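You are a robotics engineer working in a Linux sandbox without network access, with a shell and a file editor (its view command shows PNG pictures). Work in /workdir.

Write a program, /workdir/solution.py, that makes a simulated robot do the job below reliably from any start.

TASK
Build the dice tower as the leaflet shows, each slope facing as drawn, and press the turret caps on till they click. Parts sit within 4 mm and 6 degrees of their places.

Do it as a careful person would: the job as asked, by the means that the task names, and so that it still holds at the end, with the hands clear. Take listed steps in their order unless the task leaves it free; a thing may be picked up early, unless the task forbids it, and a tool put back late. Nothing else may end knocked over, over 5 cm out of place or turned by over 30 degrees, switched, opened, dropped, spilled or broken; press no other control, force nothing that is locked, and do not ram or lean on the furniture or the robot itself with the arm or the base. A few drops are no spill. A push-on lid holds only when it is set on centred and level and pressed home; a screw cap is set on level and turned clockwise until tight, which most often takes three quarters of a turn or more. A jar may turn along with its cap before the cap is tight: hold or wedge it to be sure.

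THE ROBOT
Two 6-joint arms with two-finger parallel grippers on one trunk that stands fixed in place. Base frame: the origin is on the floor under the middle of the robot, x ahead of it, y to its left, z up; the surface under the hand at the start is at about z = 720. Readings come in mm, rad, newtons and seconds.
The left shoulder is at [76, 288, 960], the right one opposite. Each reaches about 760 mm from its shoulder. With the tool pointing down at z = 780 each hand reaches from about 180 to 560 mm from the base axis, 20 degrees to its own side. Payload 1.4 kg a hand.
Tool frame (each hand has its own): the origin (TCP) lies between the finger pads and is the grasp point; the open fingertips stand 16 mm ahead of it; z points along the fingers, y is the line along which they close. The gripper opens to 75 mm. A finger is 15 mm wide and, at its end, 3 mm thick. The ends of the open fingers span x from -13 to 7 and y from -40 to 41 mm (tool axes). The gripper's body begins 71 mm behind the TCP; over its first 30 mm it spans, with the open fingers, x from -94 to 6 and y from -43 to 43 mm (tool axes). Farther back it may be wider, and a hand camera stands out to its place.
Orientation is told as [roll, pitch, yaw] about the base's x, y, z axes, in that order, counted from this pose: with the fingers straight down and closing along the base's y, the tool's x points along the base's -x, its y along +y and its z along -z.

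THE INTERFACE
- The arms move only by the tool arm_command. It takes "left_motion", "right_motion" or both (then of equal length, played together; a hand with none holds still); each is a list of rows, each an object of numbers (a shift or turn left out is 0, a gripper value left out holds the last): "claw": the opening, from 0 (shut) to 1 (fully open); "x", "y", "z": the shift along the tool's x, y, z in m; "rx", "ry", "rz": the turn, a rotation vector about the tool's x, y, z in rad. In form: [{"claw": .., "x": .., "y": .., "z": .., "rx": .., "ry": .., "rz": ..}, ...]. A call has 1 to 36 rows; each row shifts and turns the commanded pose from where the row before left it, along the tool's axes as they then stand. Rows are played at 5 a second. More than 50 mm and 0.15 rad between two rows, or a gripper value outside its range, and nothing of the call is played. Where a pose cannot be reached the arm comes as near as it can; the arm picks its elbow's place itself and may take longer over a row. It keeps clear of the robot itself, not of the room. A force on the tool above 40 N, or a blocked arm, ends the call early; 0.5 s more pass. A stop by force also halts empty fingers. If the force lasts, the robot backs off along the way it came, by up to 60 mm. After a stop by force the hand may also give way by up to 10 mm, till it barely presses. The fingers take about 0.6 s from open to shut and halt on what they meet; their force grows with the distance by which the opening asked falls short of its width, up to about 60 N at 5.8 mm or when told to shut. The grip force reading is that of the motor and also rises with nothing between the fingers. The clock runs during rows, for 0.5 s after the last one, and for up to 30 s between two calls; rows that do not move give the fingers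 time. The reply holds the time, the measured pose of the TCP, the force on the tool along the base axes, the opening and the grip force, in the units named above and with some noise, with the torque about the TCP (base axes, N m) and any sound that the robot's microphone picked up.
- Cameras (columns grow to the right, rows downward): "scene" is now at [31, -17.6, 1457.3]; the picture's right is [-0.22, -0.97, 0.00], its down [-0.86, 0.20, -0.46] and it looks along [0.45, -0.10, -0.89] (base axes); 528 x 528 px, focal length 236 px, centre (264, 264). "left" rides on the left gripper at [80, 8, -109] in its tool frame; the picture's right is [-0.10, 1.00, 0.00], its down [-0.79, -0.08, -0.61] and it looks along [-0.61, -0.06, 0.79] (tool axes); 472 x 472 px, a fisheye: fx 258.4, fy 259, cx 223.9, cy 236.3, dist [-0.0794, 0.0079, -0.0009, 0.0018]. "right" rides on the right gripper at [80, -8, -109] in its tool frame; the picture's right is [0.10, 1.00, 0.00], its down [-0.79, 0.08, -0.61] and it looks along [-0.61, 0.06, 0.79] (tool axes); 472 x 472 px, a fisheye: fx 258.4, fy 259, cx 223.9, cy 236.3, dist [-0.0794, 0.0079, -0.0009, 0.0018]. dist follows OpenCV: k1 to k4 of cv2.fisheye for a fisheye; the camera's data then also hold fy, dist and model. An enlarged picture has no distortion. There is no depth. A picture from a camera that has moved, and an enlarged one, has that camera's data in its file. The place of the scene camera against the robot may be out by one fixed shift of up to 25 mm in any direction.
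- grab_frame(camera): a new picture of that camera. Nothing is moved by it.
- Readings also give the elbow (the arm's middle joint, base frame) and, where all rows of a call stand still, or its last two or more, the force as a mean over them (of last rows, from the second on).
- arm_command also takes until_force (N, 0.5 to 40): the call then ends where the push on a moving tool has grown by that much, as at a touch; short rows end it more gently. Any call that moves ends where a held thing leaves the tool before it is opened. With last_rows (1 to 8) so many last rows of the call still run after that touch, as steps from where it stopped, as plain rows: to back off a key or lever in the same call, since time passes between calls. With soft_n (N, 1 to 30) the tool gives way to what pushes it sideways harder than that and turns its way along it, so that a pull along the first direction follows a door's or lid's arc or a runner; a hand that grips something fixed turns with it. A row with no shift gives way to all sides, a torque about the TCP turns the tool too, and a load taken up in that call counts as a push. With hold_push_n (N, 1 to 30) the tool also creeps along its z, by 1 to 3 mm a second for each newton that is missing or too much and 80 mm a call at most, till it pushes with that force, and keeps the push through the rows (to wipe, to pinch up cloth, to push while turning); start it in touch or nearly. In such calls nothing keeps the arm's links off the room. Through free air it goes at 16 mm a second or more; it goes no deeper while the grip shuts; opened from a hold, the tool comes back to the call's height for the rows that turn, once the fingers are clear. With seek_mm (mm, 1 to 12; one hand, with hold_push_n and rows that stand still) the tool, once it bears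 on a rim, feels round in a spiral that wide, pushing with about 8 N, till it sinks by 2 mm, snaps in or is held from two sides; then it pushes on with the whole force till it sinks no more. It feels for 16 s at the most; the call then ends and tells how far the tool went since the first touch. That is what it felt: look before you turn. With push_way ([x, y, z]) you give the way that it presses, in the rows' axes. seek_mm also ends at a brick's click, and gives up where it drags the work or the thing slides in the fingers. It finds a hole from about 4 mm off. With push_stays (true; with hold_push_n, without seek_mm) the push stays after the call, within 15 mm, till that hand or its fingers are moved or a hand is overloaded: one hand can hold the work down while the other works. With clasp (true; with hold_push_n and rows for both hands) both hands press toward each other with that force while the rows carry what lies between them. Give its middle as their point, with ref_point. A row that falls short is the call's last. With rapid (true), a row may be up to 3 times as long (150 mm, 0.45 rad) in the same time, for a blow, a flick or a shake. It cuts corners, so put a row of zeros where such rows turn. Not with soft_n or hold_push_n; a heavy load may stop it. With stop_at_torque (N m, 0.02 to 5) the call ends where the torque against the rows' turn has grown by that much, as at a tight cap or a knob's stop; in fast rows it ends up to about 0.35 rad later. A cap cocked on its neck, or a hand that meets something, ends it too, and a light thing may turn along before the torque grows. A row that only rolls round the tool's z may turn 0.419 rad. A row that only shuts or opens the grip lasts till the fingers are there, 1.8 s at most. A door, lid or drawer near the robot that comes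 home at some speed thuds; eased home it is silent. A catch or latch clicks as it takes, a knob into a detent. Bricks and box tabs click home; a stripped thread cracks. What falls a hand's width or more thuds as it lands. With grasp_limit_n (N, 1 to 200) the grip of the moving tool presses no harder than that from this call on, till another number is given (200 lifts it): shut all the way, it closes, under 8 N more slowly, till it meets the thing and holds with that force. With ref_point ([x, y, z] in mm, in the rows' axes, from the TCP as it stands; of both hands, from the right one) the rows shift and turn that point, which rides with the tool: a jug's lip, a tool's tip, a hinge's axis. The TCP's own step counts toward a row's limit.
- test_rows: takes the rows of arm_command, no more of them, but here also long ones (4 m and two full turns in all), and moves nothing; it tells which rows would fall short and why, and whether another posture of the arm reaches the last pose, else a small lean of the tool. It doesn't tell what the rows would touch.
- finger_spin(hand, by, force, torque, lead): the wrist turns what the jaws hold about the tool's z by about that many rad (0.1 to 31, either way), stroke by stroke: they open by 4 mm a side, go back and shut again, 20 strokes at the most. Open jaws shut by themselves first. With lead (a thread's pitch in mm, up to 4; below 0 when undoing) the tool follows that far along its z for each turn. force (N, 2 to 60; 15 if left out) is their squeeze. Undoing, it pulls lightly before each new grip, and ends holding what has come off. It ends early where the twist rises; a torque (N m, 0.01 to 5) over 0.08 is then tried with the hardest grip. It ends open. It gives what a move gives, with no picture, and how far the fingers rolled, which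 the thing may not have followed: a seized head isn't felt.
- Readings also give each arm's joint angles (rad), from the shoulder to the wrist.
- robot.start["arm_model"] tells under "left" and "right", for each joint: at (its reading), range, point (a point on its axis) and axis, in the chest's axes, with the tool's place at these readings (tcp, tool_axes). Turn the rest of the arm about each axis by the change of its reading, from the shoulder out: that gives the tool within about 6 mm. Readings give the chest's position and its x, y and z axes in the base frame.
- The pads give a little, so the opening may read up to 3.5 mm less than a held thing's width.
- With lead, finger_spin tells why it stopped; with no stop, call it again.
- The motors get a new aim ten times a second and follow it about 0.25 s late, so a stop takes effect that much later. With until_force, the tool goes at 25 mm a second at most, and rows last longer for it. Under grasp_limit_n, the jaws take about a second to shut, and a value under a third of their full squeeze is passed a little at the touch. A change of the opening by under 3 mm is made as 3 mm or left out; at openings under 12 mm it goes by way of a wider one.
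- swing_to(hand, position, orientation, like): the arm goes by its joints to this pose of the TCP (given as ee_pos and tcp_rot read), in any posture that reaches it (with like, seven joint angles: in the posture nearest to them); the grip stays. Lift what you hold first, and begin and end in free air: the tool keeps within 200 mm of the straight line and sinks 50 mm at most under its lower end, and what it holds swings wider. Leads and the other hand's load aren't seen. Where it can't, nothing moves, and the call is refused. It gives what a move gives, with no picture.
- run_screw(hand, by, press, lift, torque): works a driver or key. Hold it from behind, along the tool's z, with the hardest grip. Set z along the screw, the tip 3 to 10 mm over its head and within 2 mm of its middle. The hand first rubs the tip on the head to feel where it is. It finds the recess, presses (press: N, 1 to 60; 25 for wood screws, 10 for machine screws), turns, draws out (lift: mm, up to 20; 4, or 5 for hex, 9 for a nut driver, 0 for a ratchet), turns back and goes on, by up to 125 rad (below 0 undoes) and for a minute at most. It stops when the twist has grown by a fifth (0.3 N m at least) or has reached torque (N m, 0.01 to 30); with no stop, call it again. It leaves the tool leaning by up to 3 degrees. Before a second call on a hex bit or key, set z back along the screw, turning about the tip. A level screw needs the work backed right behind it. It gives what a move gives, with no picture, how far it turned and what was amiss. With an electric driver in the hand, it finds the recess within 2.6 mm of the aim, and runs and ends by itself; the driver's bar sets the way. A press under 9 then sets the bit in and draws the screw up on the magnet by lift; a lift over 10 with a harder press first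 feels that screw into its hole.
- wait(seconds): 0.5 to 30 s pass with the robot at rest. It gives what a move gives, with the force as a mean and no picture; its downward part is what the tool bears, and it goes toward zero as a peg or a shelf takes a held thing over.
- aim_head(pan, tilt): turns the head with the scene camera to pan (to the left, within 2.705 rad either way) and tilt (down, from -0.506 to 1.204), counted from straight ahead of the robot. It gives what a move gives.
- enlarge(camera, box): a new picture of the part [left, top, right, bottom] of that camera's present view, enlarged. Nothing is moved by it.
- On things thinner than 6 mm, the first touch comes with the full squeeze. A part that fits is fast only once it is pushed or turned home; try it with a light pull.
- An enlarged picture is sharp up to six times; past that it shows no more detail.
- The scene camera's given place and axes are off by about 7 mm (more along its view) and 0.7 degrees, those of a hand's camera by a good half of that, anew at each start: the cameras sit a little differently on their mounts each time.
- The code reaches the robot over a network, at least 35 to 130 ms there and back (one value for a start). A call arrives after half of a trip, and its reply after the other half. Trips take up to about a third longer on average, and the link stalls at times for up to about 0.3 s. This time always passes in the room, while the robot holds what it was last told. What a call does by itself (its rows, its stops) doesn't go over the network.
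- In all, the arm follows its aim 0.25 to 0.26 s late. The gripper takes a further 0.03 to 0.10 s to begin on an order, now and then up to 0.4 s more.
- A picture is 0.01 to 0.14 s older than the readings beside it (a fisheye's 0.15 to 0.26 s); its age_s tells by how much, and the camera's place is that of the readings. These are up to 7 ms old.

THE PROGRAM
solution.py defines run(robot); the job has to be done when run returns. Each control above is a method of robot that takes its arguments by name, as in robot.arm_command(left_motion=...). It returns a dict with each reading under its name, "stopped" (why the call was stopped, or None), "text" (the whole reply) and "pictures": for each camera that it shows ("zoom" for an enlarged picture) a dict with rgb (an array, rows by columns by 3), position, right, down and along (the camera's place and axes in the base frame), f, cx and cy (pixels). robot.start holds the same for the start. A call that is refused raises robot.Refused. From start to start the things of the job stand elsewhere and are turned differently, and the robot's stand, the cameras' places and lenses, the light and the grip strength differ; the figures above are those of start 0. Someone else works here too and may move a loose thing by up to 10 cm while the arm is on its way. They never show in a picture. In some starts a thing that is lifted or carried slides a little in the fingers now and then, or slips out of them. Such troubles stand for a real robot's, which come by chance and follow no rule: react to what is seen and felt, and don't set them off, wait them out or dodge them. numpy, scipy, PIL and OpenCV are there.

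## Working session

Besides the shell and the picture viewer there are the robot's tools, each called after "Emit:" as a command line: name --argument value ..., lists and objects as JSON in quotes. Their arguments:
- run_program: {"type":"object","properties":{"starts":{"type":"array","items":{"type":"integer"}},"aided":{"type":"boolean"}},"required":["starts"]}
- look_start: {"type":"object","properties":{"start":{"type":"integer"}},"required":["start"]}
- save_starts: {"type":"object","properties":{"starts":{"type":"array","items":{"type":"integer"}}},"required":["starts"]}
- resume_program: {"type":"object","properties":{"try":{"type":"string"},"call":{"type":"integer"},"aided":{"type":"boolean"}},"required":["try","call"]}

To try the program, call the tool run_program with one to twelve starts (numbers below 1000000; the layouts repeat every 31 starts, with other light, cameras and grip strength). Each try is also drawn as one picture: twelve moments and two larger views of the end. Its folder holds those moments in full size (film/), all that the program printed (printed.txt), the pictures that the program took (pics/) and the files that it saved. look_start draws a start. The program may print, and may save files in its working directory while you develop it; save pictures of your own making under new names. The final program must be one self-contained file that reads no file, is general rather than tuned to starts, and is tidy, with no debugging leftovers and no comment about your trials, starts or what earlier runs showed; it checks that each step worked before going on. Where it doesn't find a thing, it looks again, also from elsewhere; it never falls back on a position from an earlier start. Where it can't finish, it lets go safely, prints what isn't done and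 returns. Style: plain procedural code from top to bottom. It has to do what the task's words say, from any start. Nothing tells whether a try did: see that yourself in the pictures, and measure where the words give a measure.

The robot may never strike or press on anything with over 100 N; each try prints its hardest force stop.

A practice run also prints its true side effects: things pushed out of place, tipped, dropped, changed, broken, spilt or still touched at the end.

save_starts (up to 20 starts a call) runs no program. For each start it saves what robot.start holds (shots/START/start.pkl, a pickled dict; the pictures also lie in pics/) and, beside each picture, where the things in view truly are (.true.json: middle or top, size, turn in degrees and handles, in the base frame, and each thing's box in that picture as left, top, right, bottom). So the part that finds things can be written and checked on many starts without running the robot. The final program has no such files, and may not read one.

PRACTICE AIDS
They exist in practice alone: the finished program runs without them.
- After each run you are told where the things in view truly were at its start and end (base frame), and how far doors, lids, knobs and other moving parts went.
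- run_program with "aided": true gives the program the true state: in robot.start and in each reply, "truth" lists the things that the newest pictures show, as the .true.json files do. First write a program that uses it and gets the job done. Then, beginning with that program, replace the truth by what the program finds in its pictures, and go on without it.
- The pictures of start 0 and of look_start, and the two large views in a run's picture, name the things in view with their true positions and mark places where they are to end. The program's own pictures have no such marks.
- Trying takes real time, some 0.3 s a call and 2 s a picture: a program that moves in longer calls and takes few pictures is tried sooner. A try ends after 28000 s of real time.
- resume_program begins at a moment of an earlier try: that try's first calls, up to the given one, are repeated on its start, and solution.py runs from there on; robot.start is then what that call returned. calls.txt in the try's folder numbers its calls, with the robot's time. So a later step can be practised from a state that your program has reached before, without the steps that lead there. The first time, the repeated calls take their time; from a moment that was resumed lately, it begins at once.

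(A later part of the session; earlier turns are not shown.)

```bash
cd /workdir; ls; ls runs | tail -20; wc -l src/*.py; cat tools/tail.py | head -120
```

```text
dev
pics
runs
shots
solution.py
src
start0
tools
v
032_start67
033_start67
034_start67
035_start67
036_start67
037_start67
038_start67
039_start67
040_start67
041_start67
043_start28
044_start67
045_start20
045_start21
045_start22
045_start23
046_start67
047_start20
047_start22
047_start24
   102 src/0_head.py
   226 src/1_parts.py
   212 src/2_vision.py
   325 src/3_find.py
   234 src/4_arm.py
   151 src/5_room.py
   122 src/6_look.py
   253 src/7_plan.py
   223 src/8_track.py
   157 src/9a_take.py
   137 src/9b_flat.py
   205 src/9c_build.py
   183 src/9d_job.py
  2530 total
import pickle, time, traceback, os
OPT = dict(m.split('=') for m in MODE if '=' in m)
D = Record(n=0, t=0.0, depth=0, trace=open('trace.txt', 'w', buffering=1), states={}, last=None, t0=time.time(), readings=[])
def say(*a): D.trace.write('%4d %6.1f %s%s\n' % (D.n, D.t, ' ' * D.depth, ' '.join(str(x) for x in a)))
def fmt(v, k=1): return '[' + ' '.join('%.*f' % (k, x) for x in np.ravel(v)) + ']'
class Logged:
    def __init__(self, robot): self.robot = robot; self.start = robot.start; self.Refused = robot.Refused
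    def __getattr__(self, name):
        def call(**kw):
            r = getattr(self.robot, name)(**kw); D.n += 1
            if 'time' in r:
                D.t = r['time']; D.last = r
                D.readings.append((D.n, name, {k: v for k, v in r.items() if k not in ('pictures', 'text', 'truth')}, [a.aim for a in getattr(world, 'arms', [])]))
                odd = {k: v for k, v in r.items() if not k.startswith(('left', 'right', 'chest', 'head', 'time', 'text', 'pictures', 'truth', 'stops')) and v is not None}
                odd.update({i: l for i, l in enumerate(r['text'].split('\n')) if not l.startswith(('left_', 'right_', 'chest', 'head', 'time')) and 'joints allow' not in l and 'so far' not in l and l.strip() and l not in getattr(D, 'told', ())})
                D.told = getattr(D, 'told', set()) | {l for l in odd.values() if isinstance(l, str) and not any(w in l for w in ('click', 'thud', 'sound', 'stop'))}
                if odd: say('!!', str(odd)[:200])
            if r.get('truth'): D.truth = r['truth']; D.readings.append((D.n, 'truth', D.truth, None))
            return r
        return call
def state(*extra):
    return pickle.dumps((D.n, {k: v for k, v in world.__dict__.items() if k not in ('robot', 'lenses', 'grasps')}, extra))
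def flat(x):
    if isinstance(x, Record): return ('R', {k: flat(v) for k, v in x.__dict__.items()}, id(x))
    if isinstance(x, (list, tuple)): return ('L' if isinstance(x, list) else 'T', [flat(v) for v in x])
    return ('V', x)
def unflat(x, seen):
    if x[0] == 'R':
        if x[2] not in seen: seen[x[2]] = Record(); seen[x[2]].__dict__.update({k: unflat(v, seen) for k, v in x[1].items()})
        return seen[x[2]]
    if x[0] in 'LT': return (list if x[0] == 'L' else tuple)(unflat(v, seen) for v in x[1])
    return x[1]
def snap(name, args):
    w = Record(**{k: v for k, v in world.__dict__.items() if k not in ('robot', 'lenses', 'grasps')})
    with open('states.pkl', 'ab') as f: pickle.dump((D.n, D.t, name, getattr(D, 'step', -1), flat([w, list(args)])), f)
def brief(x):
    if isinstance(x, Record):
        if hasattr(x, 'side'): return x.name
        if hasattr(x, 'failures'): return '%s@%s' % (x.kind, fmt([*x.pose[:3, 3], np.degrees(heading(x.pose)), np.degrees(np.arccos(min(x.pose[2, 2], 1)))], 0))
        if hasattr(x, 'entries'): return 'step%d' % [i for i, s in enumerate(STEPS) if s.kind == x.kind and np.allclose(s.seat, x.seat)][0]
        if hasattr(x, 'aside'): return 'place%s' % fmt([*x.pose[:3, 3], np.degrees(heading(x.pose))], 0)
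        if hasattr(x, 'width'): return 'grasp%s' % fmt([*moved(x.pose, (0, 0, PAD)), x.width], 0)
        return ''
    if isinstance(x, np.ndarray) and x.shape == (4, 4): return 'T%s' % fmt([*x[:3, 3], np.degrees(np.arccos(np.clip(-x[2, 2], -1, 1)))], 0)
    if isinstance(x, (float, np.floating)): return '%.2f' % x
    if isinstance(x, (bool, np.bool_, int, str)): return str(x)
    if isinstance(x, tuple): return ' '.join(brief(v) for v in x)
    return ''
def hook(name, before=True, after=None, keep=False):
    inner = globals()[name]
    def outer(*a, **k):
        if name == 'do_step': D.step = STEPS.index(open_steps()[0])
        if keep: snap(name, a)
        if before: say(name, brief(a), D.step if name == 'do_step' else '')
        D.depth += 1; t0 = time.process_time(); n0 = D.n; p0 = [x.pose.copy() for x in a if hasattr(x, 'failures')]
        try: r = inner(*a, **k)
        except (Trouble, Replan, ValueError) as e:
            if not hasattr(e, 'told'): e.told = True; say('RAISE', name, repr(e), traceback.format_exc() if isinstance(e, ValueError) else '')
            raise
        finally: D.depth -= 1
        told = after and after(r, a, Record(cpu=time.process_time() - t0, calls=D.n - n0, p0=p0))
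        if told not in (None, ''): say('=', name, told)
        return r
    globals()[name] = outer
def change(a, b): s = to_step(inverse(a) @ b); return fmt(b[:3, 3] - a[:3, 3]) + fmt(np.degrees(a[:3, :3] @ s[3:]))
for name in ('take', 'drag', 'set_down', 'build_in', 'survey', 'back_off', 'hunt', 'look_closely', 'put_back', 'find_tower', 'let_go', 'post_watch', 'hover_at', 'first_survey'): hook(name, keep=name in ('survey', 'post_watch', 'hunt', 'look_closely', 'drag', 'check_seat'))
hook('do_step', keep=True)
hook('check_seat', True, lambda r, a, i: '%s %s' % (r, D.fit), True)
hook('plan_hop', False, lambda r, a, i: 'None ' + brief(a[0]) if r is None else brief((r.arm, Record(pose=inverse(a[0].pose) @ r.tools[0], width=r.width), r.tools[0], r.place, r.tools[1], len(r.tools) // 2)) + ' q' + fmt(joints_for(r.arm, r.tools[0]), 2) + fmt(joints_for(r.arm, r.tools[1]), 2) + ' cpu %.1f' % i.cpu, True)
hook('line_up', False, lambda r, a, i: '%.2f in %d' % (r, i.calls))
hook('lower_to', True, lambda r, a, i: '%s h %.1f' % (r, height_over(a[1], a[0].held)))
hook('push_on', False, lambda r, a, i: fmt(a[1]) + ' z %.1f F' % hand_pose(a[0])[2, 3] + fmt(D.last[a[0].name + '_contact_force']) + (' h %.1f' % height_over(open_steps()[0], a[0].held) if a[0].held else ''))
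hook('enter', False, lambda r, a, i: '%s h %.1f' % (r, height_over(a[1], a[0].held)))
_jiggle = jiggle
def jiggle(arm, step, down, aside, *more):
    c = KINDS[step.kind].model.corners; h = height_over(step, arm.held); _jiggle(arm, step, down, aside, *more)
    say('= jiggle', down, aside, 'h %.1f -> %.1f top %.1f' % (h, height_over(step, arm.held), height_over(step, arm.held, c[c[:, 2] == 0])), 'off', fmt((inverse(entry_pose(step, arm.held, 0)) @ arm.held.pose)[:2, 3]))
hook('set_fingers', False, lambda r, a, i: '%.1f -> %.1f' % (a[1], a[0].gap))
hook('route', False, lambda r, a, i: '%s %d cpu %.1f' % (a[0].name, len(r), i.cpu))
hook('sight_base', False, lambda r, a, i: bool(r))
hook('calibrate_arms', False, lambda r, a, i: ' '.join(fmt(x.offsets * 1e3, 0) for x in world.arms))
hook('search_table', False, lambda r, a, i: ' '.join(brief(t) for t in loose_parts()) + ' cpu %.1f' % i.cpu)
_identify, _fit, _follow = identify, fit, follow
def identify(*a, **k):
    r = _identify(*a, **k); D.q = getattr(D, 'q', [])[-1:] + [r[1]]; return r
def fit(views, bodies, *a, **k):
    _fit(views, bodies, *a, **k); D.fit = ' '.join('%.0f/%d' % (b.agree * 100, b.count) for b in bodies)
def follow(arm, path, *a, **k):
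    r = _follow(arm, path, *a, **k)
    if OPT.get('moves'): say('.', arm.name, len(path), 'miss', fmt(hand_pose(arm)[:3, 3] - tool_pose(arm, np.array(path[-1]))[:3, 3]), fmt((joints_now(arm) - path[-1]) * 1e3, 0))
    return r
NAMES = {'dice tower base':'base','dice ramp':'ramp','dice chute':'chute','corner post':'post','wall panel':'wall','window panel':'window','gate panel':'gate','tower crown':'crown','end fence':'fence','turret cap':'cap'}
def vs_truth(part):
    c = [np.array(t['centre']) for t in getattr(D, 'truth', []) if NAMES.get(t.get('name')) == part.kind and 'centre' in t]
    return ' vs truth ' + fmt(min((middle_of(part) - x for x in c), key=length)) if c else ''
hook('look_at_part', False, lambda r, a, i: '%s q %.2f %s tilt %.1f' % (r, D.q[-1], change(i.p0[0], a[1].pose), np.degrees(np.arccos(min(a[1].pose[2, 2], 1)))) + vs_truth(a[1]), True)
hook('find_in_fingers', False, lambda r, a, i: '%s q %.2f grip %s' % (r, D.q[-1], fmt(to_step(a[0].grip) * (1, 1, 1, 57.3, 57.3, 57.3))) + vs_truth(a[0].held), True)
hook('allow_for_sliding', False, lambda r, a, i: 'SLID ' + change(i.p0[0], a[1].pose) if length(i.p0[0][:3, 3] - a[1].pose[:3, 3]) > 1 else '')
hook('look_at_work', False, lambda r, a, i: '%s d %s in base %s cpu %.1f' % (D.fit, change(i.p0[0], a[1].pose), fmt(to_step(inverse(the_base().pose) @ a[1].pose) * (1, 1, 1, 57.3, 57.3, 57.3)), i.cpu) + vs_truth(a[1]), True)
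_run, _open_steps, _persist, _set_up, _get_bearings = run, open_steps, persist, set_up, get_bearings
D.order = eval('list(%s)' % OPT.get('steps', 'range(17)'))
def open_steps():
    left = _open_steps(); return [STEPS[k] for k in D.order if STEPS[k] in left]
def persist():
    try: _persist()
    except Trouble as e:
        if not OPT.get('skip') or open_steps()[0].kind not in ('fence', 'cap', *PANELS): raise
        print('skipping', e); D.order.remove(STEPS.index(open_steps()[0]))
        for arm in world.arms: withdraw(arm)
def resumed(robot):
    folder, n = OPT['resume'].split(':'); folder = '/workdir/runs/' + folder
    world.lenses = pickle.load(open(folder + '/lenses.pkl', 'rb')); world.grasps = {kind: grasps_of(kind) for kind in HOLDS}; world.robot = robot
    with open(folder + '/states.pkl', 'rb') as f:
        while True:
            s = pickle.load(f)
            if s[0] == int(n) and s[2] == 'do_step': break
    world.__dict__.update(unflat(s[4], {})[0].__dict__); D.n, D.t = s[0], s[1]
    for part in built_in(): part.step = min(STEPS, key=lambda k: (k.kind != part.kind, length(k.seat[:3, 3] - part.seat[:3, 3])))
def set_up(robot):
    (resumed if 'resume' in OPT else _set_up)(robot); pickle.dump(world.lenses, open('lenses.pkl', 'wb'))
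```

```bash
cd /workdir; cat src/9d_job.py
```

```text
# ---------------------------------------------------------------- the job

def hop(parts, goals):
    """Moves the first of the parts that can be taken one hop toward one of the goals; tells whether it is there."""
    for part in parts:
        holder = holder_of(part)
        if not holder and not part.sure:
            look_closely(part)
            raise Replan
        if not holder and not part.racked:
            set_pose(part, settled(part.kind, part.pose, 5))
        plan = plan_for(part, goals)
        if plan:
            break
        if holder:
            part.failures.append((world.arms.index(holder), part.home @ inverse(holder.grip)))
            put_back(holder)
            raise Replan
    else:
        for part in parts:
            part.sure = part.racked or part.kind == "base"
            if slide_free(part):
                raise Replan
        raise Trouble(f"no way to take the {parts[0].kind}")
    try:
        park(other(plan.arm))
        if not holder:
            take(plan.arm, part, plan.width, plan.tools[0])
        if plan.place and plan.place.step:
            build_in(plan.arm, plan.place, plan.tools[1])
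        elif plan.place:
            set_down(plan.arm, plan.place, plan.tools[1:])
    except Trouble:
        part.failures.append((world.arms.index(plan.arm), plan.tools[0]))
        part.sure = part.racked or part.kind == "base"
        raise
    return plan.place in goals


def back_off(arm):
    """After trouble: strikes off a part that has fallen, opens the fingers unless they hold one, and rises clear."""
    if arm.held and arm.gap < EMPTY:
        part, arm.held, seat = arm.held, None, the_base().pose @ open_steps()[0].seat
        if part.kind == "base":
            set_pose(part, shift(*part.pose[:2, 3], TABLE) @ turn(Z, heading(part.pose)))
        elif length((part.pose - seat)[:2, 3]) < 6:
            part.pose, part.sure = seat, False
        else:
            world.things.remove(part)
    if arm.held:
        find_in_fingers(arm)
    elif EMPTY < arm.gap < OPEN - 10:
        set_fingers(arm, openings(arm.gap)[0])
    for _ in range(8):
        higher = lifted(hand_pose(arm), 25)
        room = clearance(arm, joints_now(arm)[None], arm.gap, obstacles(arm), arm.held)[0]
        if room > 18 or leeway(arm, joints_for(arm, higher)) < 0:
            break
        glide(arm, higher, free=False)


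def building_site():
    """The best place for the base where both arms reach every seat, and the parts that are in its way."""
    sites = np.array([shift(x, y) @ turn(Z, yaw) for x, y, yaw in product(
        (340, 360, 380, 400, 420), range(-170, 20, 20), (-0.35, -0.22, -0.08))])
    found = []
    for pose in set_on_table("base", sites):
        there = [new_thing("base", pose)]
        in_the_way = [part for part in loose_parts()
                      if distances(moved(part.pose, KINDS[part.kind].model.corners), there, 99).min() < 45]
        work = sum(10 if part.racked else 1 for part in in_the_way) + 0.7 * (not near("base", the_base().pose, pose, 20, 7))
        farthest = min(length((pose @ STEPS[-1].seat - arm.root)[:2, 3]) for arm in world.arms)
        awkward = length((pose[:2, 3] - (375, -75)) / 70) + abs(heading(pose) + 0.25) * 3 + max(farthest - 520, 0) / 40
        found.append((work + awkward, pose, in_the_way))
    if not found:
        raise Trouble("there is no level place to build on")
    return min(found, key=lambda item: item[0])[1:]


def ready_base():
    """Tells whether the base stands free on the building site; if not, makes one hop toward that."""
    base, held = the_base(), next((arm.held for arm in world.arms if arm.held), None)
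    world.site, in_the_way = building_site()
    if near("base", base.pose, world.site, 20, 7) and (held.kind == STEPS[0].kind if held else not in_the_way):
        return True
    part = held or (in_the_way + [base])[0]
    if part is base:
        hop([base], [place_at(world.site, KINDS["base"].rise)])
    else:
        places = free_places(part, 300)
        for place in places:
            place.cost += max(min(length(place.pose[:2, 3] - arm.root[:2, 3]) for arm in world.arms) - 380, 0) / 20
        hop([part], sorted(places, key=lambda place: place.cost)[:40])
    return False


def do_step():
    """One hop toward having the first open step done; tells whether it is."""
    if not built_in() and not ready_base():
        return False
    step = open_steps()[0]
    seat, parts = seat_place(step, the_base().pose), [part for part in all_of(step.kind) if not part.step]
    for part in parts:
        if not part.sure and not holder_of(part) and near(step.kind, seat.pose, part.pose, 12, 10):
            for arm in world.arms:
                join_watch(arm, part)
            if check_seat(world.arms[0], part, step):
                return True
    for arm in world.arms:
        if arm.held and arm.held.kind != step.kind:
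            put_back(arm)
    if not parts:
        hunt(step.kind)
        return False
    parts.sort(key=lambda part: (len(part.failures) // 2, length(middle_of(part) - seat.pose[:3, 3])))
    begun = [part for part in parts if holder_of(part)] + [part for part in parts if near(step.kind, seat.pose, part.pose, 40, 30)]
    return hop(begun[:1] or parts, [seat])


def persist():
    """Works at the next step till it is done, and takes stock anew after each trouble."""
    troubles, upset = 0, False
    for _ in range(36):
        try:
            if upset:
                for arm in world.arms:
                    back_off(arm)
                survey()
                upset = False
            if do_step():
                return
        except Replan:
            continue
        except (Trouble, ValueError) as trouble:
            troubles, upset = troubles + 1, True
            if troubles > 8:
                raise Trouble(trouble)
            print(f"Trying again: {trouble}.")
    raise Trouble("no progress")


def withdraw(arm):
    """Sets down what the hand still holds, and takes it clear of the tower."""
    try:
        if open_steps():
            back_off(arm)
        if arm.held:
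            put_back(arm)
        park(arm)
    except Trouble as trouble:
        print(f"The {arm.name} hand is not clear: {trouble}.")


def set_up(robot):
    world.robot, world.lenses, world.dice = robot, robot.start["pictures"], np.random.default_rng(0)
    world.arms = [new_arm("left", 1), new_arm("right", -1)]
    world.things = [new_thing(kind, shift(0, 0, TABLE)) for kind in ("mast", "trunk")]
    world.mirages, world.boards, world.clicks = [], [], 0
    world.grasps = {kind: grasps_of(kind) for kind in HOLDS}
    note(robot.start)
    for arm in world.arms:
        arm.mount = inverse(hand_pose(arm)) @ camera_pose(world.lenses[arm.name])
    for arm in world.arms:
        aim_afresh(arm)


def run(robot):
    set_up(robot)
    try:
        get_bearings()
        for _ in range(2 * len(STEPS)):
            if open_steps():
                persist()
    except Trouble as trouble:
        print(f"Stopped: {trouble}.")
    for arm in world.arms:
        withdraw(arm)
    if open_steps():
        print(f"Not built in: {', '.join(step.kind for step in open_steps())}.")
    else:
        print("The tower is built.")
```

```bash
cd /workdir; cat src/9a_take.py src/9b_flat.py
```

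```text
# ---------------------------------------------------------------- taking and setting down

def even_weights(upright=1.0, span=25.0):
    """How much an error counts along and about the room's axes."""
    return np.diag([1, 1, upright, 25, 25, span])


def grip_doubts(part, mm, degrees, lengthwise=1.0):
    """The doubts of a part's pose along and about its axes. Held by its faces, a plate or post lies flat between the pads."""
    if part.kind not in (*PLATES, "post") or not holder_of(part):
        return mm, degrees
    across = np.abs(holder_of(part).grip[1, :3]) > 0.7
    return np.where(across, 0.5, (mm, mm, mm * lengthwise)), np.where(across, degrees, 0.5)


def squared(kind, grip):
    """A grip on a plate or post, with its faces turned flat to the pads and midway between them."""
    if kind not in (*PLATES, "post"):
        return grip
    across, pad = np.abs(grip[1, :3]).argmax(), shift(0, 0, PAD)
    axis = np.cross(grip[:3, across], (0, np.sign(grip[1, across]), 0))
    grip = pad @ from_step(np.r_[0, 0, 0, unit(axis) * np.arcsin(length(axis))]) @ inverse(pad) @ grip
    return shift(0, -moved(grip, KINDS[kind].model.middle)[1]) @ grip


def allow_for_sliding(views, part):
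    """Most edges of an upright part fit at any height, so this tries whether its ends fit better higher up or lower down."""
    fits = [refine(views, part.kind, lifted(part.pose, height), (0.4, 0.4, 2 if height else 0.3), 0.3, screens_besides(part))
            for height in (0, 3.5, -3, -8, -13)]
    set_pose(part, max(fits, key=lambda item: item[1] + 0.02 * (item is fits[0]))[0])


def find_in_fingers(arm):
    """Sees how the held part lies, which may have slid or swung between the pads; tells whether it shows."""
    part, pad, fits = arm.held, shift(0, 0, PAD), []
    corners, screens = KINDS[part.kind].model.corners, screens_besides(part)
    for swings, doubts in (((0, 0, -0.2, 0.2, -0.4, 0.4), (2, 6, 4, 4, 4, 4)), (np.arange(-1.6, 1.7, 0.2), [5] * 17)):
        poses = hand_pose(arm) @ pad @ turn(Y, np.array(swings)) @ inverse(pad) @ squared(part.kind, arm.grip)
        view = hand_view(arm, moved(poses if fits else poses[:1], corners).reshape(-1, 3), 20)
        for pose, doubt in zip(poses, doubts):
            pose, edges, colours = refine([view], part.kind, pose, *grip_doubts(part, doubt, 1.25 * doubt), screens, pose)
            fits.append((pose, edges * (0.75 + 0.25 * colours)))
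            if fits[-1][1] > 0.7 and len(fits) <= 6:
                break
        pose, quality = max(fits, key=lambda item: item[1] + 0.05 * (item is fits[0]))
        if quality > 0.55:
            break
    if quality > 0.45:
        set_pose(part, pose)
        arm.grip = inverse(hand_pose(arm)) @ pose
    return quality > 0.45


def check_grip(arm):
    part, before = arm.held, arm.grip
    if not find_in_fingers(arm):
        raise Trouble(f"the {part.kind} does not show in the fingers")
    if not near(part.kind, before, arm.grip, 7, 7):
        raise Replan


def sight_for_taking(arm, part, planned, doubts, needed=True):
    if not look_at_part(arm, part, *doubts) and needed:
        raise Trouble(f"the {part.kind} is not where it was")
    if not near(part.kind, planned, part.pose, 16, 16):
        raise Replan


def seize(arm, part, held_at, width):
    """Shuts the fingers on a part and lifts it free."""
    set_fingers(arm, 0)
    if not (EMPTY if part.kind in PLATES else width - 4) < arm.gap < width + 3:
        raise Trouble(f"the fingers have missed the {part.kind}")
    arm.held, arm.grip, part.home = part, squared(part.kind, inverse(held_at)), part.pose
    rise, part.rise, part.racked = part.rise, KINDS[part.kind].rise, False
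    glide(arm, lifted(hand_pose(arm), rise), 10, free=False)
    check_grip(arm)


def take(arm, part, width, tool):
    """Takes a part with the tool at the given pose. The hand pauses where the room gets narrow."""
    planned, held_at = part.pose, inverse(part.pose) @ tool
    narrow, wide = openings(width)
    others = [thing for thing in obstacles(arm) if thing is not part]
    room = [room_at(arm, part.kind, held_at, tool, part.rise, gap, others) for gap in (narrow, wide)]
    set_fingers(arm, wide if room[1] > min(4, room[0] - 0.5) else narrow)
    travel_to(arm, drawn(tool, part.rise))
    aim_afresh(arm)
    sight_for_taking(arm, part, planned, ((4, 4, 3), 1 if part.racked else 3, 0.035))
    line_up(arm, drawn(part.pose @ held_at, part.rise), (0, 0, PAD), even_weights(0.3 + abs(tool[2, 1])), 2.5)
    heights = np.arange(0, part.rise, 3)
    joints = joints_for(arm, np.array([drawn(part.pose @ held_at, height) for height in heights]))
    tight = heights[clearance(arm, joints, arm.gap, obstacles(arm), floor=False) < 6.5]
    for height, pace in [(tight.max() + 3, 14), (0, 6)] if len(tight) else [(0, 10)]:
        glide(arm, drawn(part.pose @ held_at, height or 1.5), pace, free=height > 0)
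        sight_for_taking(arm, part, planned, (1.5, 0.7 if part.racked else 1.5), height > 0)
        weights = even_weights(max(0.4 if height else 0.8, abs(tool[2, 1])))
        if line_up(arm, drawn(part.pose @ held_at, height), (0, 0, PAD), weights, 1.1) > 5:
            raise Trouble(f"something keeps the hand from the {part.kind}")
    seize(arm, part, held_at, width)


def let_go(arm, rise):
    """Takes all strain off the arm, opens the fingers and draws them up."""
    arm.held = None
    follow(arm, [joints_now(arm)], free=False)
    set_fingers(arm, openings(arm.gap + 1.5)[0])
    glide(arm, lifted(hand_pose(arm), rise), free=False)


def same_turn(kind, pose, like):
    """The pose of a part, turned in the way that looks the same and comes nearest to another pose."""
    turned = pose @ spins(KINDS[kind].folds)
    return untwisted(kind, turned[np.einsum("nij,ij->n", turned[:, :3, :3], like[:3, :3]).argmax()], like)


def lower_onto(arm, pose, rise):
    """Sets the held part down at a pose from right above it, and lets go."""
    goal = same_turn(arm.held.kind, pose, arm.held.pose) @ inverse(arm.grip)
    glide(arm, lifted(goal, 9))
    line_up(arm, lifted(goal, 7), arm.grip[:3, 3], np.diag([0.4, 0.4, 0.4, 70, 70, 30]), 1.1)
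    glide(arm, lifted(goal, -5), 4, free=False)
    let_go(arm, rise)


def set_down(arm, place, tools):
    """Sets the held part down. One that could topple stays between the fingers, which slide along it to the next grasp."""
    part = arm.held
    travel_to(arm, lifted(tools[0], place.rise))
    check_grip(arm)
    lower_onto(arm, place.pose, 0 if place.keeper else place.rise)
    if place.keeper:
        glide(arm, tools[1], 8, free=False)
        seize(arm, part, inverse(part.pose) @ hand_pose(arm), 4)
    elif not look_at_part(arm, part, (3, 3, 2), 3):
        raise Trouble(f"the {part.kind} does not stand as it was set down")
    part.sure = True


def put_back(arm):
    """Sets the held part down where it was taken from or, failing that, on free ground as low as the arm can."""
    part, shape, dice, poses = arm.held, KINDS[arm.held.kind].model, world.dice, []
    for place in free_places(part, 200):
        tool = turn(Z, dice.uniform(-np.pi, np.pi)) @ turn(Y, dice.uniform(-0.8, 0.8)) @ DOWN
        pose, spot = tool @ arm.grip, moved(place.pose, shape.middle)
        lowest = min(moved(pose, shape.corners)[:, 2].min(), (HAND_OUTLINE @ tool[2]).min() - 5)
        poses.append(shift(*(spot - moved(pose, shape.middle))[:2], ground(spot) - lowest) @ pose)
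    for pose in [part.home, *sorted(poses, key=lambda pose: moved(pose, shape.balance)[2])]:
        joints = joints_for(arm, np.array([lifted(pose, height) for height in (5, 30, part.rise)]) @ inverse(arm.grip))
        if leeway(arm, joints).min() > 0 and clearance(arm, joints, arm.gap, obstacles(arm), part, False).min() > -3:
            travel(arm, joints[-1])
            lower_onto(arm, pose, part.rise)
            part.sure = part.kind == "base"
            return
    raise Trouble(f"no place to set the {part.kind} down")


# ---------------------------------------------------------------- sliding what cannot be taken where it lies

TIPS = np.array([0, 0, 16.0])
# How far inside the table's edge the middle of a panel has to stay.
POISE = 12
FACE = np.array(list(product(np.linspace(-40, 40, 9), [0], np.linspace(0, 133, 14))))
# Poses of the tool in which the rubber of the fingertips bears on the origin.
PRESSES = np.array([spin @ DOWN @ turn(Y, tilt) @ turn(X, askew) @ shift(*-TIPS)
                    for spin, tilt, askew in product(spins(24), (-0.6, -0.4, -0.2, 0, 0.3), np.arange(-0.9, 1, 0.3))
                    if np.hypot(tilt, askew) < 0.93])


def can_drag(part, arm, start, way):
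    """Whether an arm can come down to a pose of the tool, shift it and rise, touching nothing but the part."""
    tools = np.array([shift(*way * share) @ start for share in np.linspace(0, 1, int(length(way) / 25) + 2)])
    joints = joints_for(arm, np.r_[tools, lifted(tools[[0, -1]], 50)])
    return (leeway(arm, joints).min() > 0.04 and moved(start, np.r_[HEEL, HAND_OUTLINE[3:, :3]])[:, 2].min() > TABLE + BOARD
            and clearance(arm, joints, 0, others_than(part), floor=False).min() > 3)


def drag(part, arm, start, way):
    """Bears on a part with the shut fingers, the tool being at a pose, and takes it along by a shift."""
    planned, aim = middle_of(part), shift(*way) @ start
    park(other(arm))
    set_fingers(arm, 0)
    travel_to(arm, lifted(start, 50))
    aim_afresh(arm)
    sight_for_taking(arm, part, part.pose, ((4, 4, 3), 3))
    start = shift(*middle_of(part) - planned) @ start
    glide(arm, lifted(start, 6))
    line_up(arm, lifted(start, 6), TIPS, even_weights(), 2.5)
    glide(arm, lifted(start, -2), 4, free=False)
    end = moved(hand_pose(arm), TIPS) + planned + way - middle_of(part)
    for _ in range(3):
        path = np.array(line(arm, aim, 7))
        follow(arm, path, strain(arm, path, unit(way) - 3.5 * UP, TIPS), free=False)
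        short = (end - moved(hand_pose(arm), TIPS)) * (1, 1, 0)
        if short @ unit(way) < 3:
            break
        aim = shift(*0.7 * short) @ aim
    let_go(arm, 50)
    part.pose = settled(part.kind, shift(*way - short) @ part.pose, 18)
    part.sure = look_at_part(arm, part, 6, 4)


def draw_nearer(part):
    """Rolls a cap that lies beyond any grasp toward the robot, under the back of a finger; tells whether it can."""
    top = moved(part.pose, (0, 0, 7)) + CAP_PROFILE[0][0] * UP
    arm = min(world.arms, key=lambda arm: length(top - arm.root[:3, 3]))
    out = (top - arm.root[:3, 3]) * (1, 1, 0)
    for beyond, lean, side in product((28, 20, 14), np.arange(0.8, 1.2, 0.04), SIGNS):
        tool = turn(Z, np.arctan2(out[1], out[0])) @ turn(Y, -lean) @ DOWN @ turn(Z, side * np.pi / 2)
        back = TIPS - (3, np.sign(tool[2, 1]) * (2.8 + beyond / 5), beyond)
        move = arm, shift(*top) @ tool @ shift(*-back), -1.4 * beyond * unit(out)
        if length(out) > 550 and can_drag(part, *move):
            drag(part, *move)
            return True
    return False


def sliding_tolls(part, here):
    """For each cell of the table's grid, how bad it is for a lying panel to pass there with its middle."""
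    room, inward = distances(GRID + 10 * UP, others_than(part), 20), depth_inside(world.table, GRID)
    offsets = np.round((middle_of(part) - moved(part.pose, FACE))[:, :2] / CELL).astype(int)
    on_things, on_boards, close = (sum(np.roll(mask, offset, (0, 1)) for offset in offsets)
                                   for mask in (room < 2, ground(GRID, 1) > TABLE, (room < 16) | (ground(GRID, -16) > TABLE)))
    far = np.min([length((GRID - arm.root[:3, 3])[..., :2]) for arm in world.arms], 0)
    barred = (on_things > 1.3 * on_things[here] + 2) | (on_boards > 1.3 * on_boards[here] + 2) | (inward < min(POISE, inward[here]))
    return np.where(barred, np.inf, 1 + 5 * on_things + on_boards + close / 2 + (inward < 45) + (far - 620).clip(0) / 30)


def can_take_at(part, place):
    """Whether a panel could be taken if it lay flat with its middle at a place."""
    before = part.pose
    part.pose = settled(part.kind, shift(*place - middle_of(part)) @ levelled(part.kind, before, 0.7))
    plan = pick_up_plan(part)
    part.pose = before
    return plan is not None


def way_to_edge(part, tolls, here):
    """The cells that lead back to a lying panel from where it would jut over the table's edge and can be taken."""
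    efforts = np.full(tolls.shape, np.inf)
    efforts[here] = 0
    for _ in range(sum(tolls.shape)):
        efforts = np.minimum(efforts, minimum_filter(efforts, 3) + tolls)
    ends = [(i, j) for j, i in enumerate((depth_inside(world.table, GRID) > POISE).argmax(0)) if j % 10 == 0]
    for end in sorted(ends, key=lambda end: efforts[end]):
        if 4 < efforts[end] < np.inf and can_take_at(part, GRID[end] + (5, 0, 0)):
            cells = [end]
            while cells[-1] != here:
                around = [(cells[-1][0] + i, cells[-1][1] + j) for i, j in product((0, -1, 1), repeat=2)]
                cells.append(min(around, key=lambda cell: efforts[cell]))
            return cells
    return []


def drag_for(part, way):
    """The easiest way for the shut fingertips to slide a lying panel by a shift, or None."""
    spots = np.array(list(product((-22, 0, 22), [0], (22, 52, 80, 112))))
    spots = moved(part.pose, spots[inside(KINDS[part.kind].model.solids, spots)]) + 2 * UP
    starts, options = np.vstack([shift(*spot) @ PRESSES for spot in spots]), []
    ends = np.array([starts, shift(*way) @ starts])
    backed = depth_inside(world.table, moved(ends, TIPS)).min(0) > 2 * POISE
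    awkward = starts[:, 2, 2] + np.abs(starts[:, 2, 1]) + length(moved(starts, TIPS) - middle_of(part)) / 200
    for arm in world.arms:
        spare = leeway(arm, joints_for(arm, ends)).min(0)
        options += [(awkward[k] - min(spare[k], 0.5), arm, starts[k]) for k in np.flatnonzero(backed & (spare > 0.04))]
    options.sort(key=lambda option: option[0])
    return next(((arm, start, way) for _, arm, start in options[:100] + options[100::5] if can_drag(part, arm, start, way)), None)


def slide_to_edge(part):
    """A panel is wider than the fingers open, so one that lies flat has to jut over the table's edge to be taken.

    Slides it along one straight stretch of the way there; tells whether it can.
    """
    here = np.unravel_index(length(GRID - middle_of(part)).argmin(), GRID.shape[:2])
    tolls = sliding_tolls(part, here)
    cells = way_to_edge(part, tolls, here)
    for k in range(0, len(cells) - 1, 5):
        straight = np.linspace(cells[k], here, len(cells) - k).round().astype(int)
        if tolls[tuple(straight.T)].sum() < 10 + sum(tolls[cell] + 0.6 for cell in cells[k:]):
            move = drag_for(part, np.r_[GRID[cells[k]][:2], ground(GRID[cells[k]]) + 2] - middle_of(part))
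            if move:
                drag(part, *move)
                return True
    return False


def slide_free(part):
    """Moves a part that cannot be taken toward where it can; tells whether there is such a move."""
    if part.kind in PANELS and abs(part.pose[2, 1]) > 0.8:
        return slide_to_edge(part)
    return part.kind == "cap" and draw_nearer(part)
```

```bash
cd /workdir; for s in 20 24; do echo == $s; cut -c1-210 runs/047_start$s/trace.txt | tail -48; done; cat tools/extras/flat.py 2>/dev/null || cat tools/flat.py
```

```text
== 20
  68  170.1  . right 21 miss [-0.9 -0.8 1.2] [-1 -3 -1 1 4 -1]
  69  170.1 = plan_hop None window@[349 -629 722 120 90]
  69  170.1 = plan_hop None window@[349 -629 722 120 90]
  69  170.1 = plan_hop right grasp[-8 1 116 24] T[185 -692 726 54] place[289 -627 722 120] T[185 -692 726 54] 1 q[-1.56 1.24 1.17 0.97 -0.92 -0.50][-1.56 1.24 1.17 0.97 -0.92 -0.50] cpu 0.0
  69  170.1 drag window@[349 -629 722 120 90] right T[303 -654 740 0]  
  70  180.8  = set_fingers 0.0 -> 0.0
  70  180.8  = route right 1 cpu 0.0
  71  184.4  . right 11 miss [-0.2 0.7 -1.3] [-0 -2 9 -8 -2 -0]
  73  185.2  = look_at_part True q 1.00 [1.1 -0.9 0.9][-0.1 0.3 0.1] tilt 89.7 vs truth [-7.1 -1.7 1.2]
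  74  187.4  . right 3 miss [-1.3 1.3 -0.8] [-1 -5 13 -7 -1 -2]
  74  187.4  = line_up 2.06 in 0
  75  189.2  . right 2 miss [0.8 -1.0 2.5] [0 -5 -2 3 0 2]
  76  192.5  . right 10 miss [2.1 -3.2 1.7] [1 -4 -2 -9 2 -3]
  76  192.5  let_go right 50 
  77  194.4   . right 1 miss [0.8 -0.1 0.4] [1 -2 1 -2 -1 0]
  78  195.9   = set_fingers 13.0 -> 13.0
  79  198.1   . right 4 miss [0.1 1.7 -0.7] [3 -1 5 -0 0 1]
  80  198.1  = look_at_part True q 0.97 [4.4 -6.9 1.8][0.3 0.4 -8.4] tilt 89.8 vs truth [-8.3 -1.6 2.0]
  80  198.1 = plan_hop right grasp[-1 1 117 24] T[176 -682 726 53] place[291 -637 722 111] T[176 -682 726 53] 1 q[-1.57 1.26 1.15 1.05 -0.89 -0.47][-1.57 1.26 1.15 1.05 -0.89 -0.47] cpu 0.0
  80  198.1 take right window@[291 -637 722 111 90] 23.59 T[176 -682 726 53] 
  81  200.9  = set_fingers 43.6 -> 43.9
  81  200.9  = route right 2 cpu 0.3
  82  207.0  . right 22 miss [-1.2 -1.8 -1.3] [-1 8 -15 4 5 -3]
  84  207.7  = look_at_part True q 0.74 [1.0 1.0 2.1][-0.5 0.6 -0.6] tilt 89.3 vs truth [-7.6 0.0 2.9]
  85  209.6   . right 1 miss [-1.0 0.5 -0.8] [-0 -1 3 -3 7 0]
  85  209.6  = line_up 1.71 in 1
  86  212.2  . right 6 miss [-0.4 1.3 -2.1] [-1 3 6 -7 -1 4]
  87  212.2  = look_at_part True q 0.86 [0.7 -0.0 0.0][-0.1 -0.1 0.3] tilt 89.3 vs truth [-6.7 -0.3 2.9]
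  88  214.0   . right 1 miss [-0.8 1.1 0.1] [-1 -0 2 4 2 -0]
  89  215.6   . right 1 miss [-0.3 -0.5 -0.0] [-1 1 -2 0 -0 -0]
  89  215.6  = line_up 0.74 in 2
  90  217.2  = set_fingers 0.0 -> 6.1
  91  220.0  . right 6 miss [2.0 -3.6 3.0] [0 2 -11 -1 -19 1]
  92  220.0  = find_in_fingers True q 0.86 grip [16.1 0.4 125.5 179.6 -0.7 -9.1] vs truth [-8.8 0.6 3.5]
  92  220.0 = plan_hop right grasp[-4 0 119 3] T[194 -679 819 63] place[383 7 720 -105] T[384 10 846 6] 1 q[-1.57 1.08 1.22 1.20 -1.06 -0.44][0.79 0.84 1.15 1.06 -0.05 -0.51] cpu 0.8
  92  220.0 set_down right place[383 7 720 -105]  
  92  220.0  = route right 4 cpu 1.3
  94  236.0  . right 47 miss [-0.2 -0.1 -1.5] [-1 4 -1 1 -4 -1]
  95  236.0  = find_in_fingers True q 0.86 grip [16.5 0.1 126.2 179.7 -0.2 -10.5] vs truth [-2.5 3.4 1.3]
  96  238.5  . right 4 miss [-1.4 1.3 -2.7] [2 5 2 -4 -5 0]
  97  240.1   . right 1 miss [-0.1 0.2 0.1] [0 1 -2 2 -1 -0]
  97  240.1  = line_up 0.46 in 1
  98  242.0  . right 3 miss [0.8 1.9 5.3] [1 -7 -10 7 -2 -0]
  98  242.0  let_go right 55 
  99  243.6   . right 1 miss [-0.1 0.1 0.2] [0 -0 -0 1 0 0]
 100  245.2   = set_fingers 13.0 -> 13.3
 101  247.4   . right 4 miss [-0.0 0.6 -2.2] [1 7 -3 -0 -0 -1]
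 102  247.4  = look_at_part True q 0.39 [-136.0 36.4 6.8][-119.7 44.7 -124.0] tilt 91.8 vs truth [-2.7 5.2 -1.9]
== 24
 106  265.5  = set_fingers 40.5 -> 40.9
 106  265.5  = route right 2 cpu 0.2
 107  272.0  . right 24 miss [0.2 2.5 -3.9] [2 9 -0 2 5 -2]
 109  272.8  = look_at_part True q 0.94 [-1.1 0.8 1.8][-0.1 0.7 -0.6] tilt 90.3 vs truth [-2.2 -2.1 1.4]
 110  274.7   . right 1 miss [1.4 -1.0 0.8] [3 -4 3 -10 -3 1]
 110  274.7  = line_up 2.00 in 1
 111  277.3  . right 6 miss [-0.2 -3.1 -0.3] [-2 7 -14 2 -2 0]
 112  277.3  = look_at_part True q 0.93 [0.7 0.7 0.3][-0.4 0.1 -0.1] tilt 90.7 vs truth [-1.4 -1.4 1.2]
 113  279.3   . right 1 miss [-0.3 -1.8 2.1] [-2 0 -11 13 -3 -3]
 114  280.9   . right 1 miss [0.2 -0.4 0.8] [-1 -1 2 -4 -4 5]
 114  280.9  = line_up 1.00 in 2
 115  282.5  = set_fingers 0.0 -> 3.2
 116  285.1  . right 6 miss [0.9 1.5 -0.7] [1 4 2 -1 -8 2]
 117  285.1  = find_in_fingers True q 0.93 grip [-45.3 0.4 22.7 106.8 0.2 144.4] vs truth [-3.1 -2.1 2.1]
 117  285.1 = plan_hop right grasp[-27 0 39 3] T[254 -685 809 64] place[293 -583 760 -121] T[312 -552 795 17] 2 q[-1.47 0.98 1.51 0.59 -1.11 0.25][-1.01 0.71 1.71 0.86 -0.26 1.09] cpu 1.4
 117  285.1 set_down right place[293 -583 760 -121]  
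 117  285.1  = route right 1 cpu 0.0
 118  293.1  . right 14 miss [-1.1 -1.0 0.2] [-3 0 -2 3 3 0]
 119  293.1  = find_in_fingers True q 0.93 grip [-45.6 0.1 23.3 106.7 0.1 144.9] vs truth [-1.4 -0.1 0.2]
 120  295.5  . right 4 miss [-1.4 0.1 -1.1] [-3 -2 8 -7 0 -2]
 120  295.5  = line_up 0.71 in 0
 121  297.8  . right 4 miss [1.0 2.1 4.3] [-1 -8 2 11 -15 0]
 121  297.8  let_go right 0 
 122  299.4   . right 1 miss [-0.1 0.2 0.3] [-0 -1 2 -0 -1 1]
 123  301.0   = set_fingers 13.0 -> 13.1
 124  302.6   . right 1 miss [0.1 0.1 0.0] [0 -1 1 -2 -1 -1]
 125  306.6  . right 13 miss [1.0 -1.0 -0.1] [-2 4 -8 4 -1 -0]
 126  308.2  = set_fingers 0.0 -> 3.2
 127  310.8  . right 6 miss [1.2 -0.3 0.3] [-0 5 -10 7 -1 2]
 128  310.8  = find_in_fingers True q 0.93 grip [-75.9 -0.7 100.4 -163.3 -0.8 -75.5] vs truth [-2.3 -2.8 -1.2]
 128  310.8 = plan_hop right grasp[-21 -0 118 3] T[359 -479 841 40] place[324 13 720 106] T[331 -13 843 50] 1 q[-0.33 0.51 1.80 1.01 0.68 1.85][0.41 0.58 2.08 0.32 -0.86 1.77] cpu 0.8
 128  310.8 set_down right place[324 13 720 106]  
 128  310.8  = route right 3 cpu 1.5
 130  326.0  . right 41 miss [0.4 0.6 -3.6] [2 16 -12 13 4 2]
 131  326.0  = find_in_fingers True q 0.93 grip [-76.8 -0.3 97.4 -162.6 -0.1 -77.0] vs truth [1.1 1.7 -0.0]
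 132  328.4  . right 4 miss [-0.4 -0.1 -2.1] [1 6 -6 11 4 2]
 133  330.0   . right 1 miss [-0.7 -0.5 -0.4] [-0 1 -0 5 1 -6]
 133  330.0  = line_up 0.50 in 1
 134  332.2  . right 4 miss [0.2 1.6 4.9] [1 -7 2 -7 -17 3]
 134  332.2  let_go right 55 
 135  333.8   . right 1 miss [-0.2 0.3 0.1] [1 -1 1 -2 0 1]
 136  335.4   = set_fingers 13.0 -> 13.1
 137  337.6   . right 4 miss [2.1 1.4 1.8] [1 1 -9 -1 -1 1]
 138  337.6  = look_at_part False q 0.20 [0.0 0.0 0.0][0.0 0.0 0.0] tilt 1.1 vs truth [-60.8 -5.1 64.9]
 138  337.6  RAISE set_down Trouble('the window does not stand as it was set down') 
 138  337.6 back_off left 
 138  337.6 back_off right 
 139  341.3  = set_fingers 21.1 -> 21.2
def lay_down(kind, rng):
    part = all_of(kind)[0]; rack = all_of('rack')[0].pose
    for _ in range(40):
        if rng.random() < 0.3: stand = rack @ shift(rng.uniform(290, 310), rng.uniform(-60, 60), 1) @ turn(Z, rng.uniform(-0.15, 0.15) + np.pi * rng.integers(2))
        else: stand = rack @ shift(rng.uniform(100, 200), -180, 1) @ turn(Z, rng.uniform(1.7, 4.6))
        plan = plan_hop(part, [place_at(stand, 55)], [], world.grasps[kind])
        if plan: break
    a = plan.arm; park(other(a))
    take(a, part, plan.width, plan.tools[0])
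    travel_to(a, lifted(plan.tools[1], 55)); lower_onto(a, stand @ turn(X, -0.25), 80)
    part.pose = lifted(stand, 1) @ turn(X, -np.pi / 2); part.sure = False
    return part
def _run(robot):
    set_up(robot); get_bearings(); world.site = the_base().pose
    rng = np.random.default_rng(int(abs(robot.start['left_ee_pos'][0]) * 10))
    if 'resume' not in OPT:
        lay_down(PANELS[rng.integers(3)], rng); snap('do_step', []); print('resume at', D.n)
    part = [p for p in world.things if p.kind in PANELS and not p.racked][0]
    goal = [p for p in free_places(part, 60) if p.pose[0, 3] < 480]
    for _ in range(16):
        try:
            if hop([part], goal): print('DONE'); break
        except Replan: pass
        except Trouble as t:
            print(t)
            for a in world.arms: back_off(a)
            if part not in world.things or len(part.failures) > 3 or 'no way' in str(t) or 'does not stand' in str(t): break
        print(D.n, brief(part), vs_truth(part))
```

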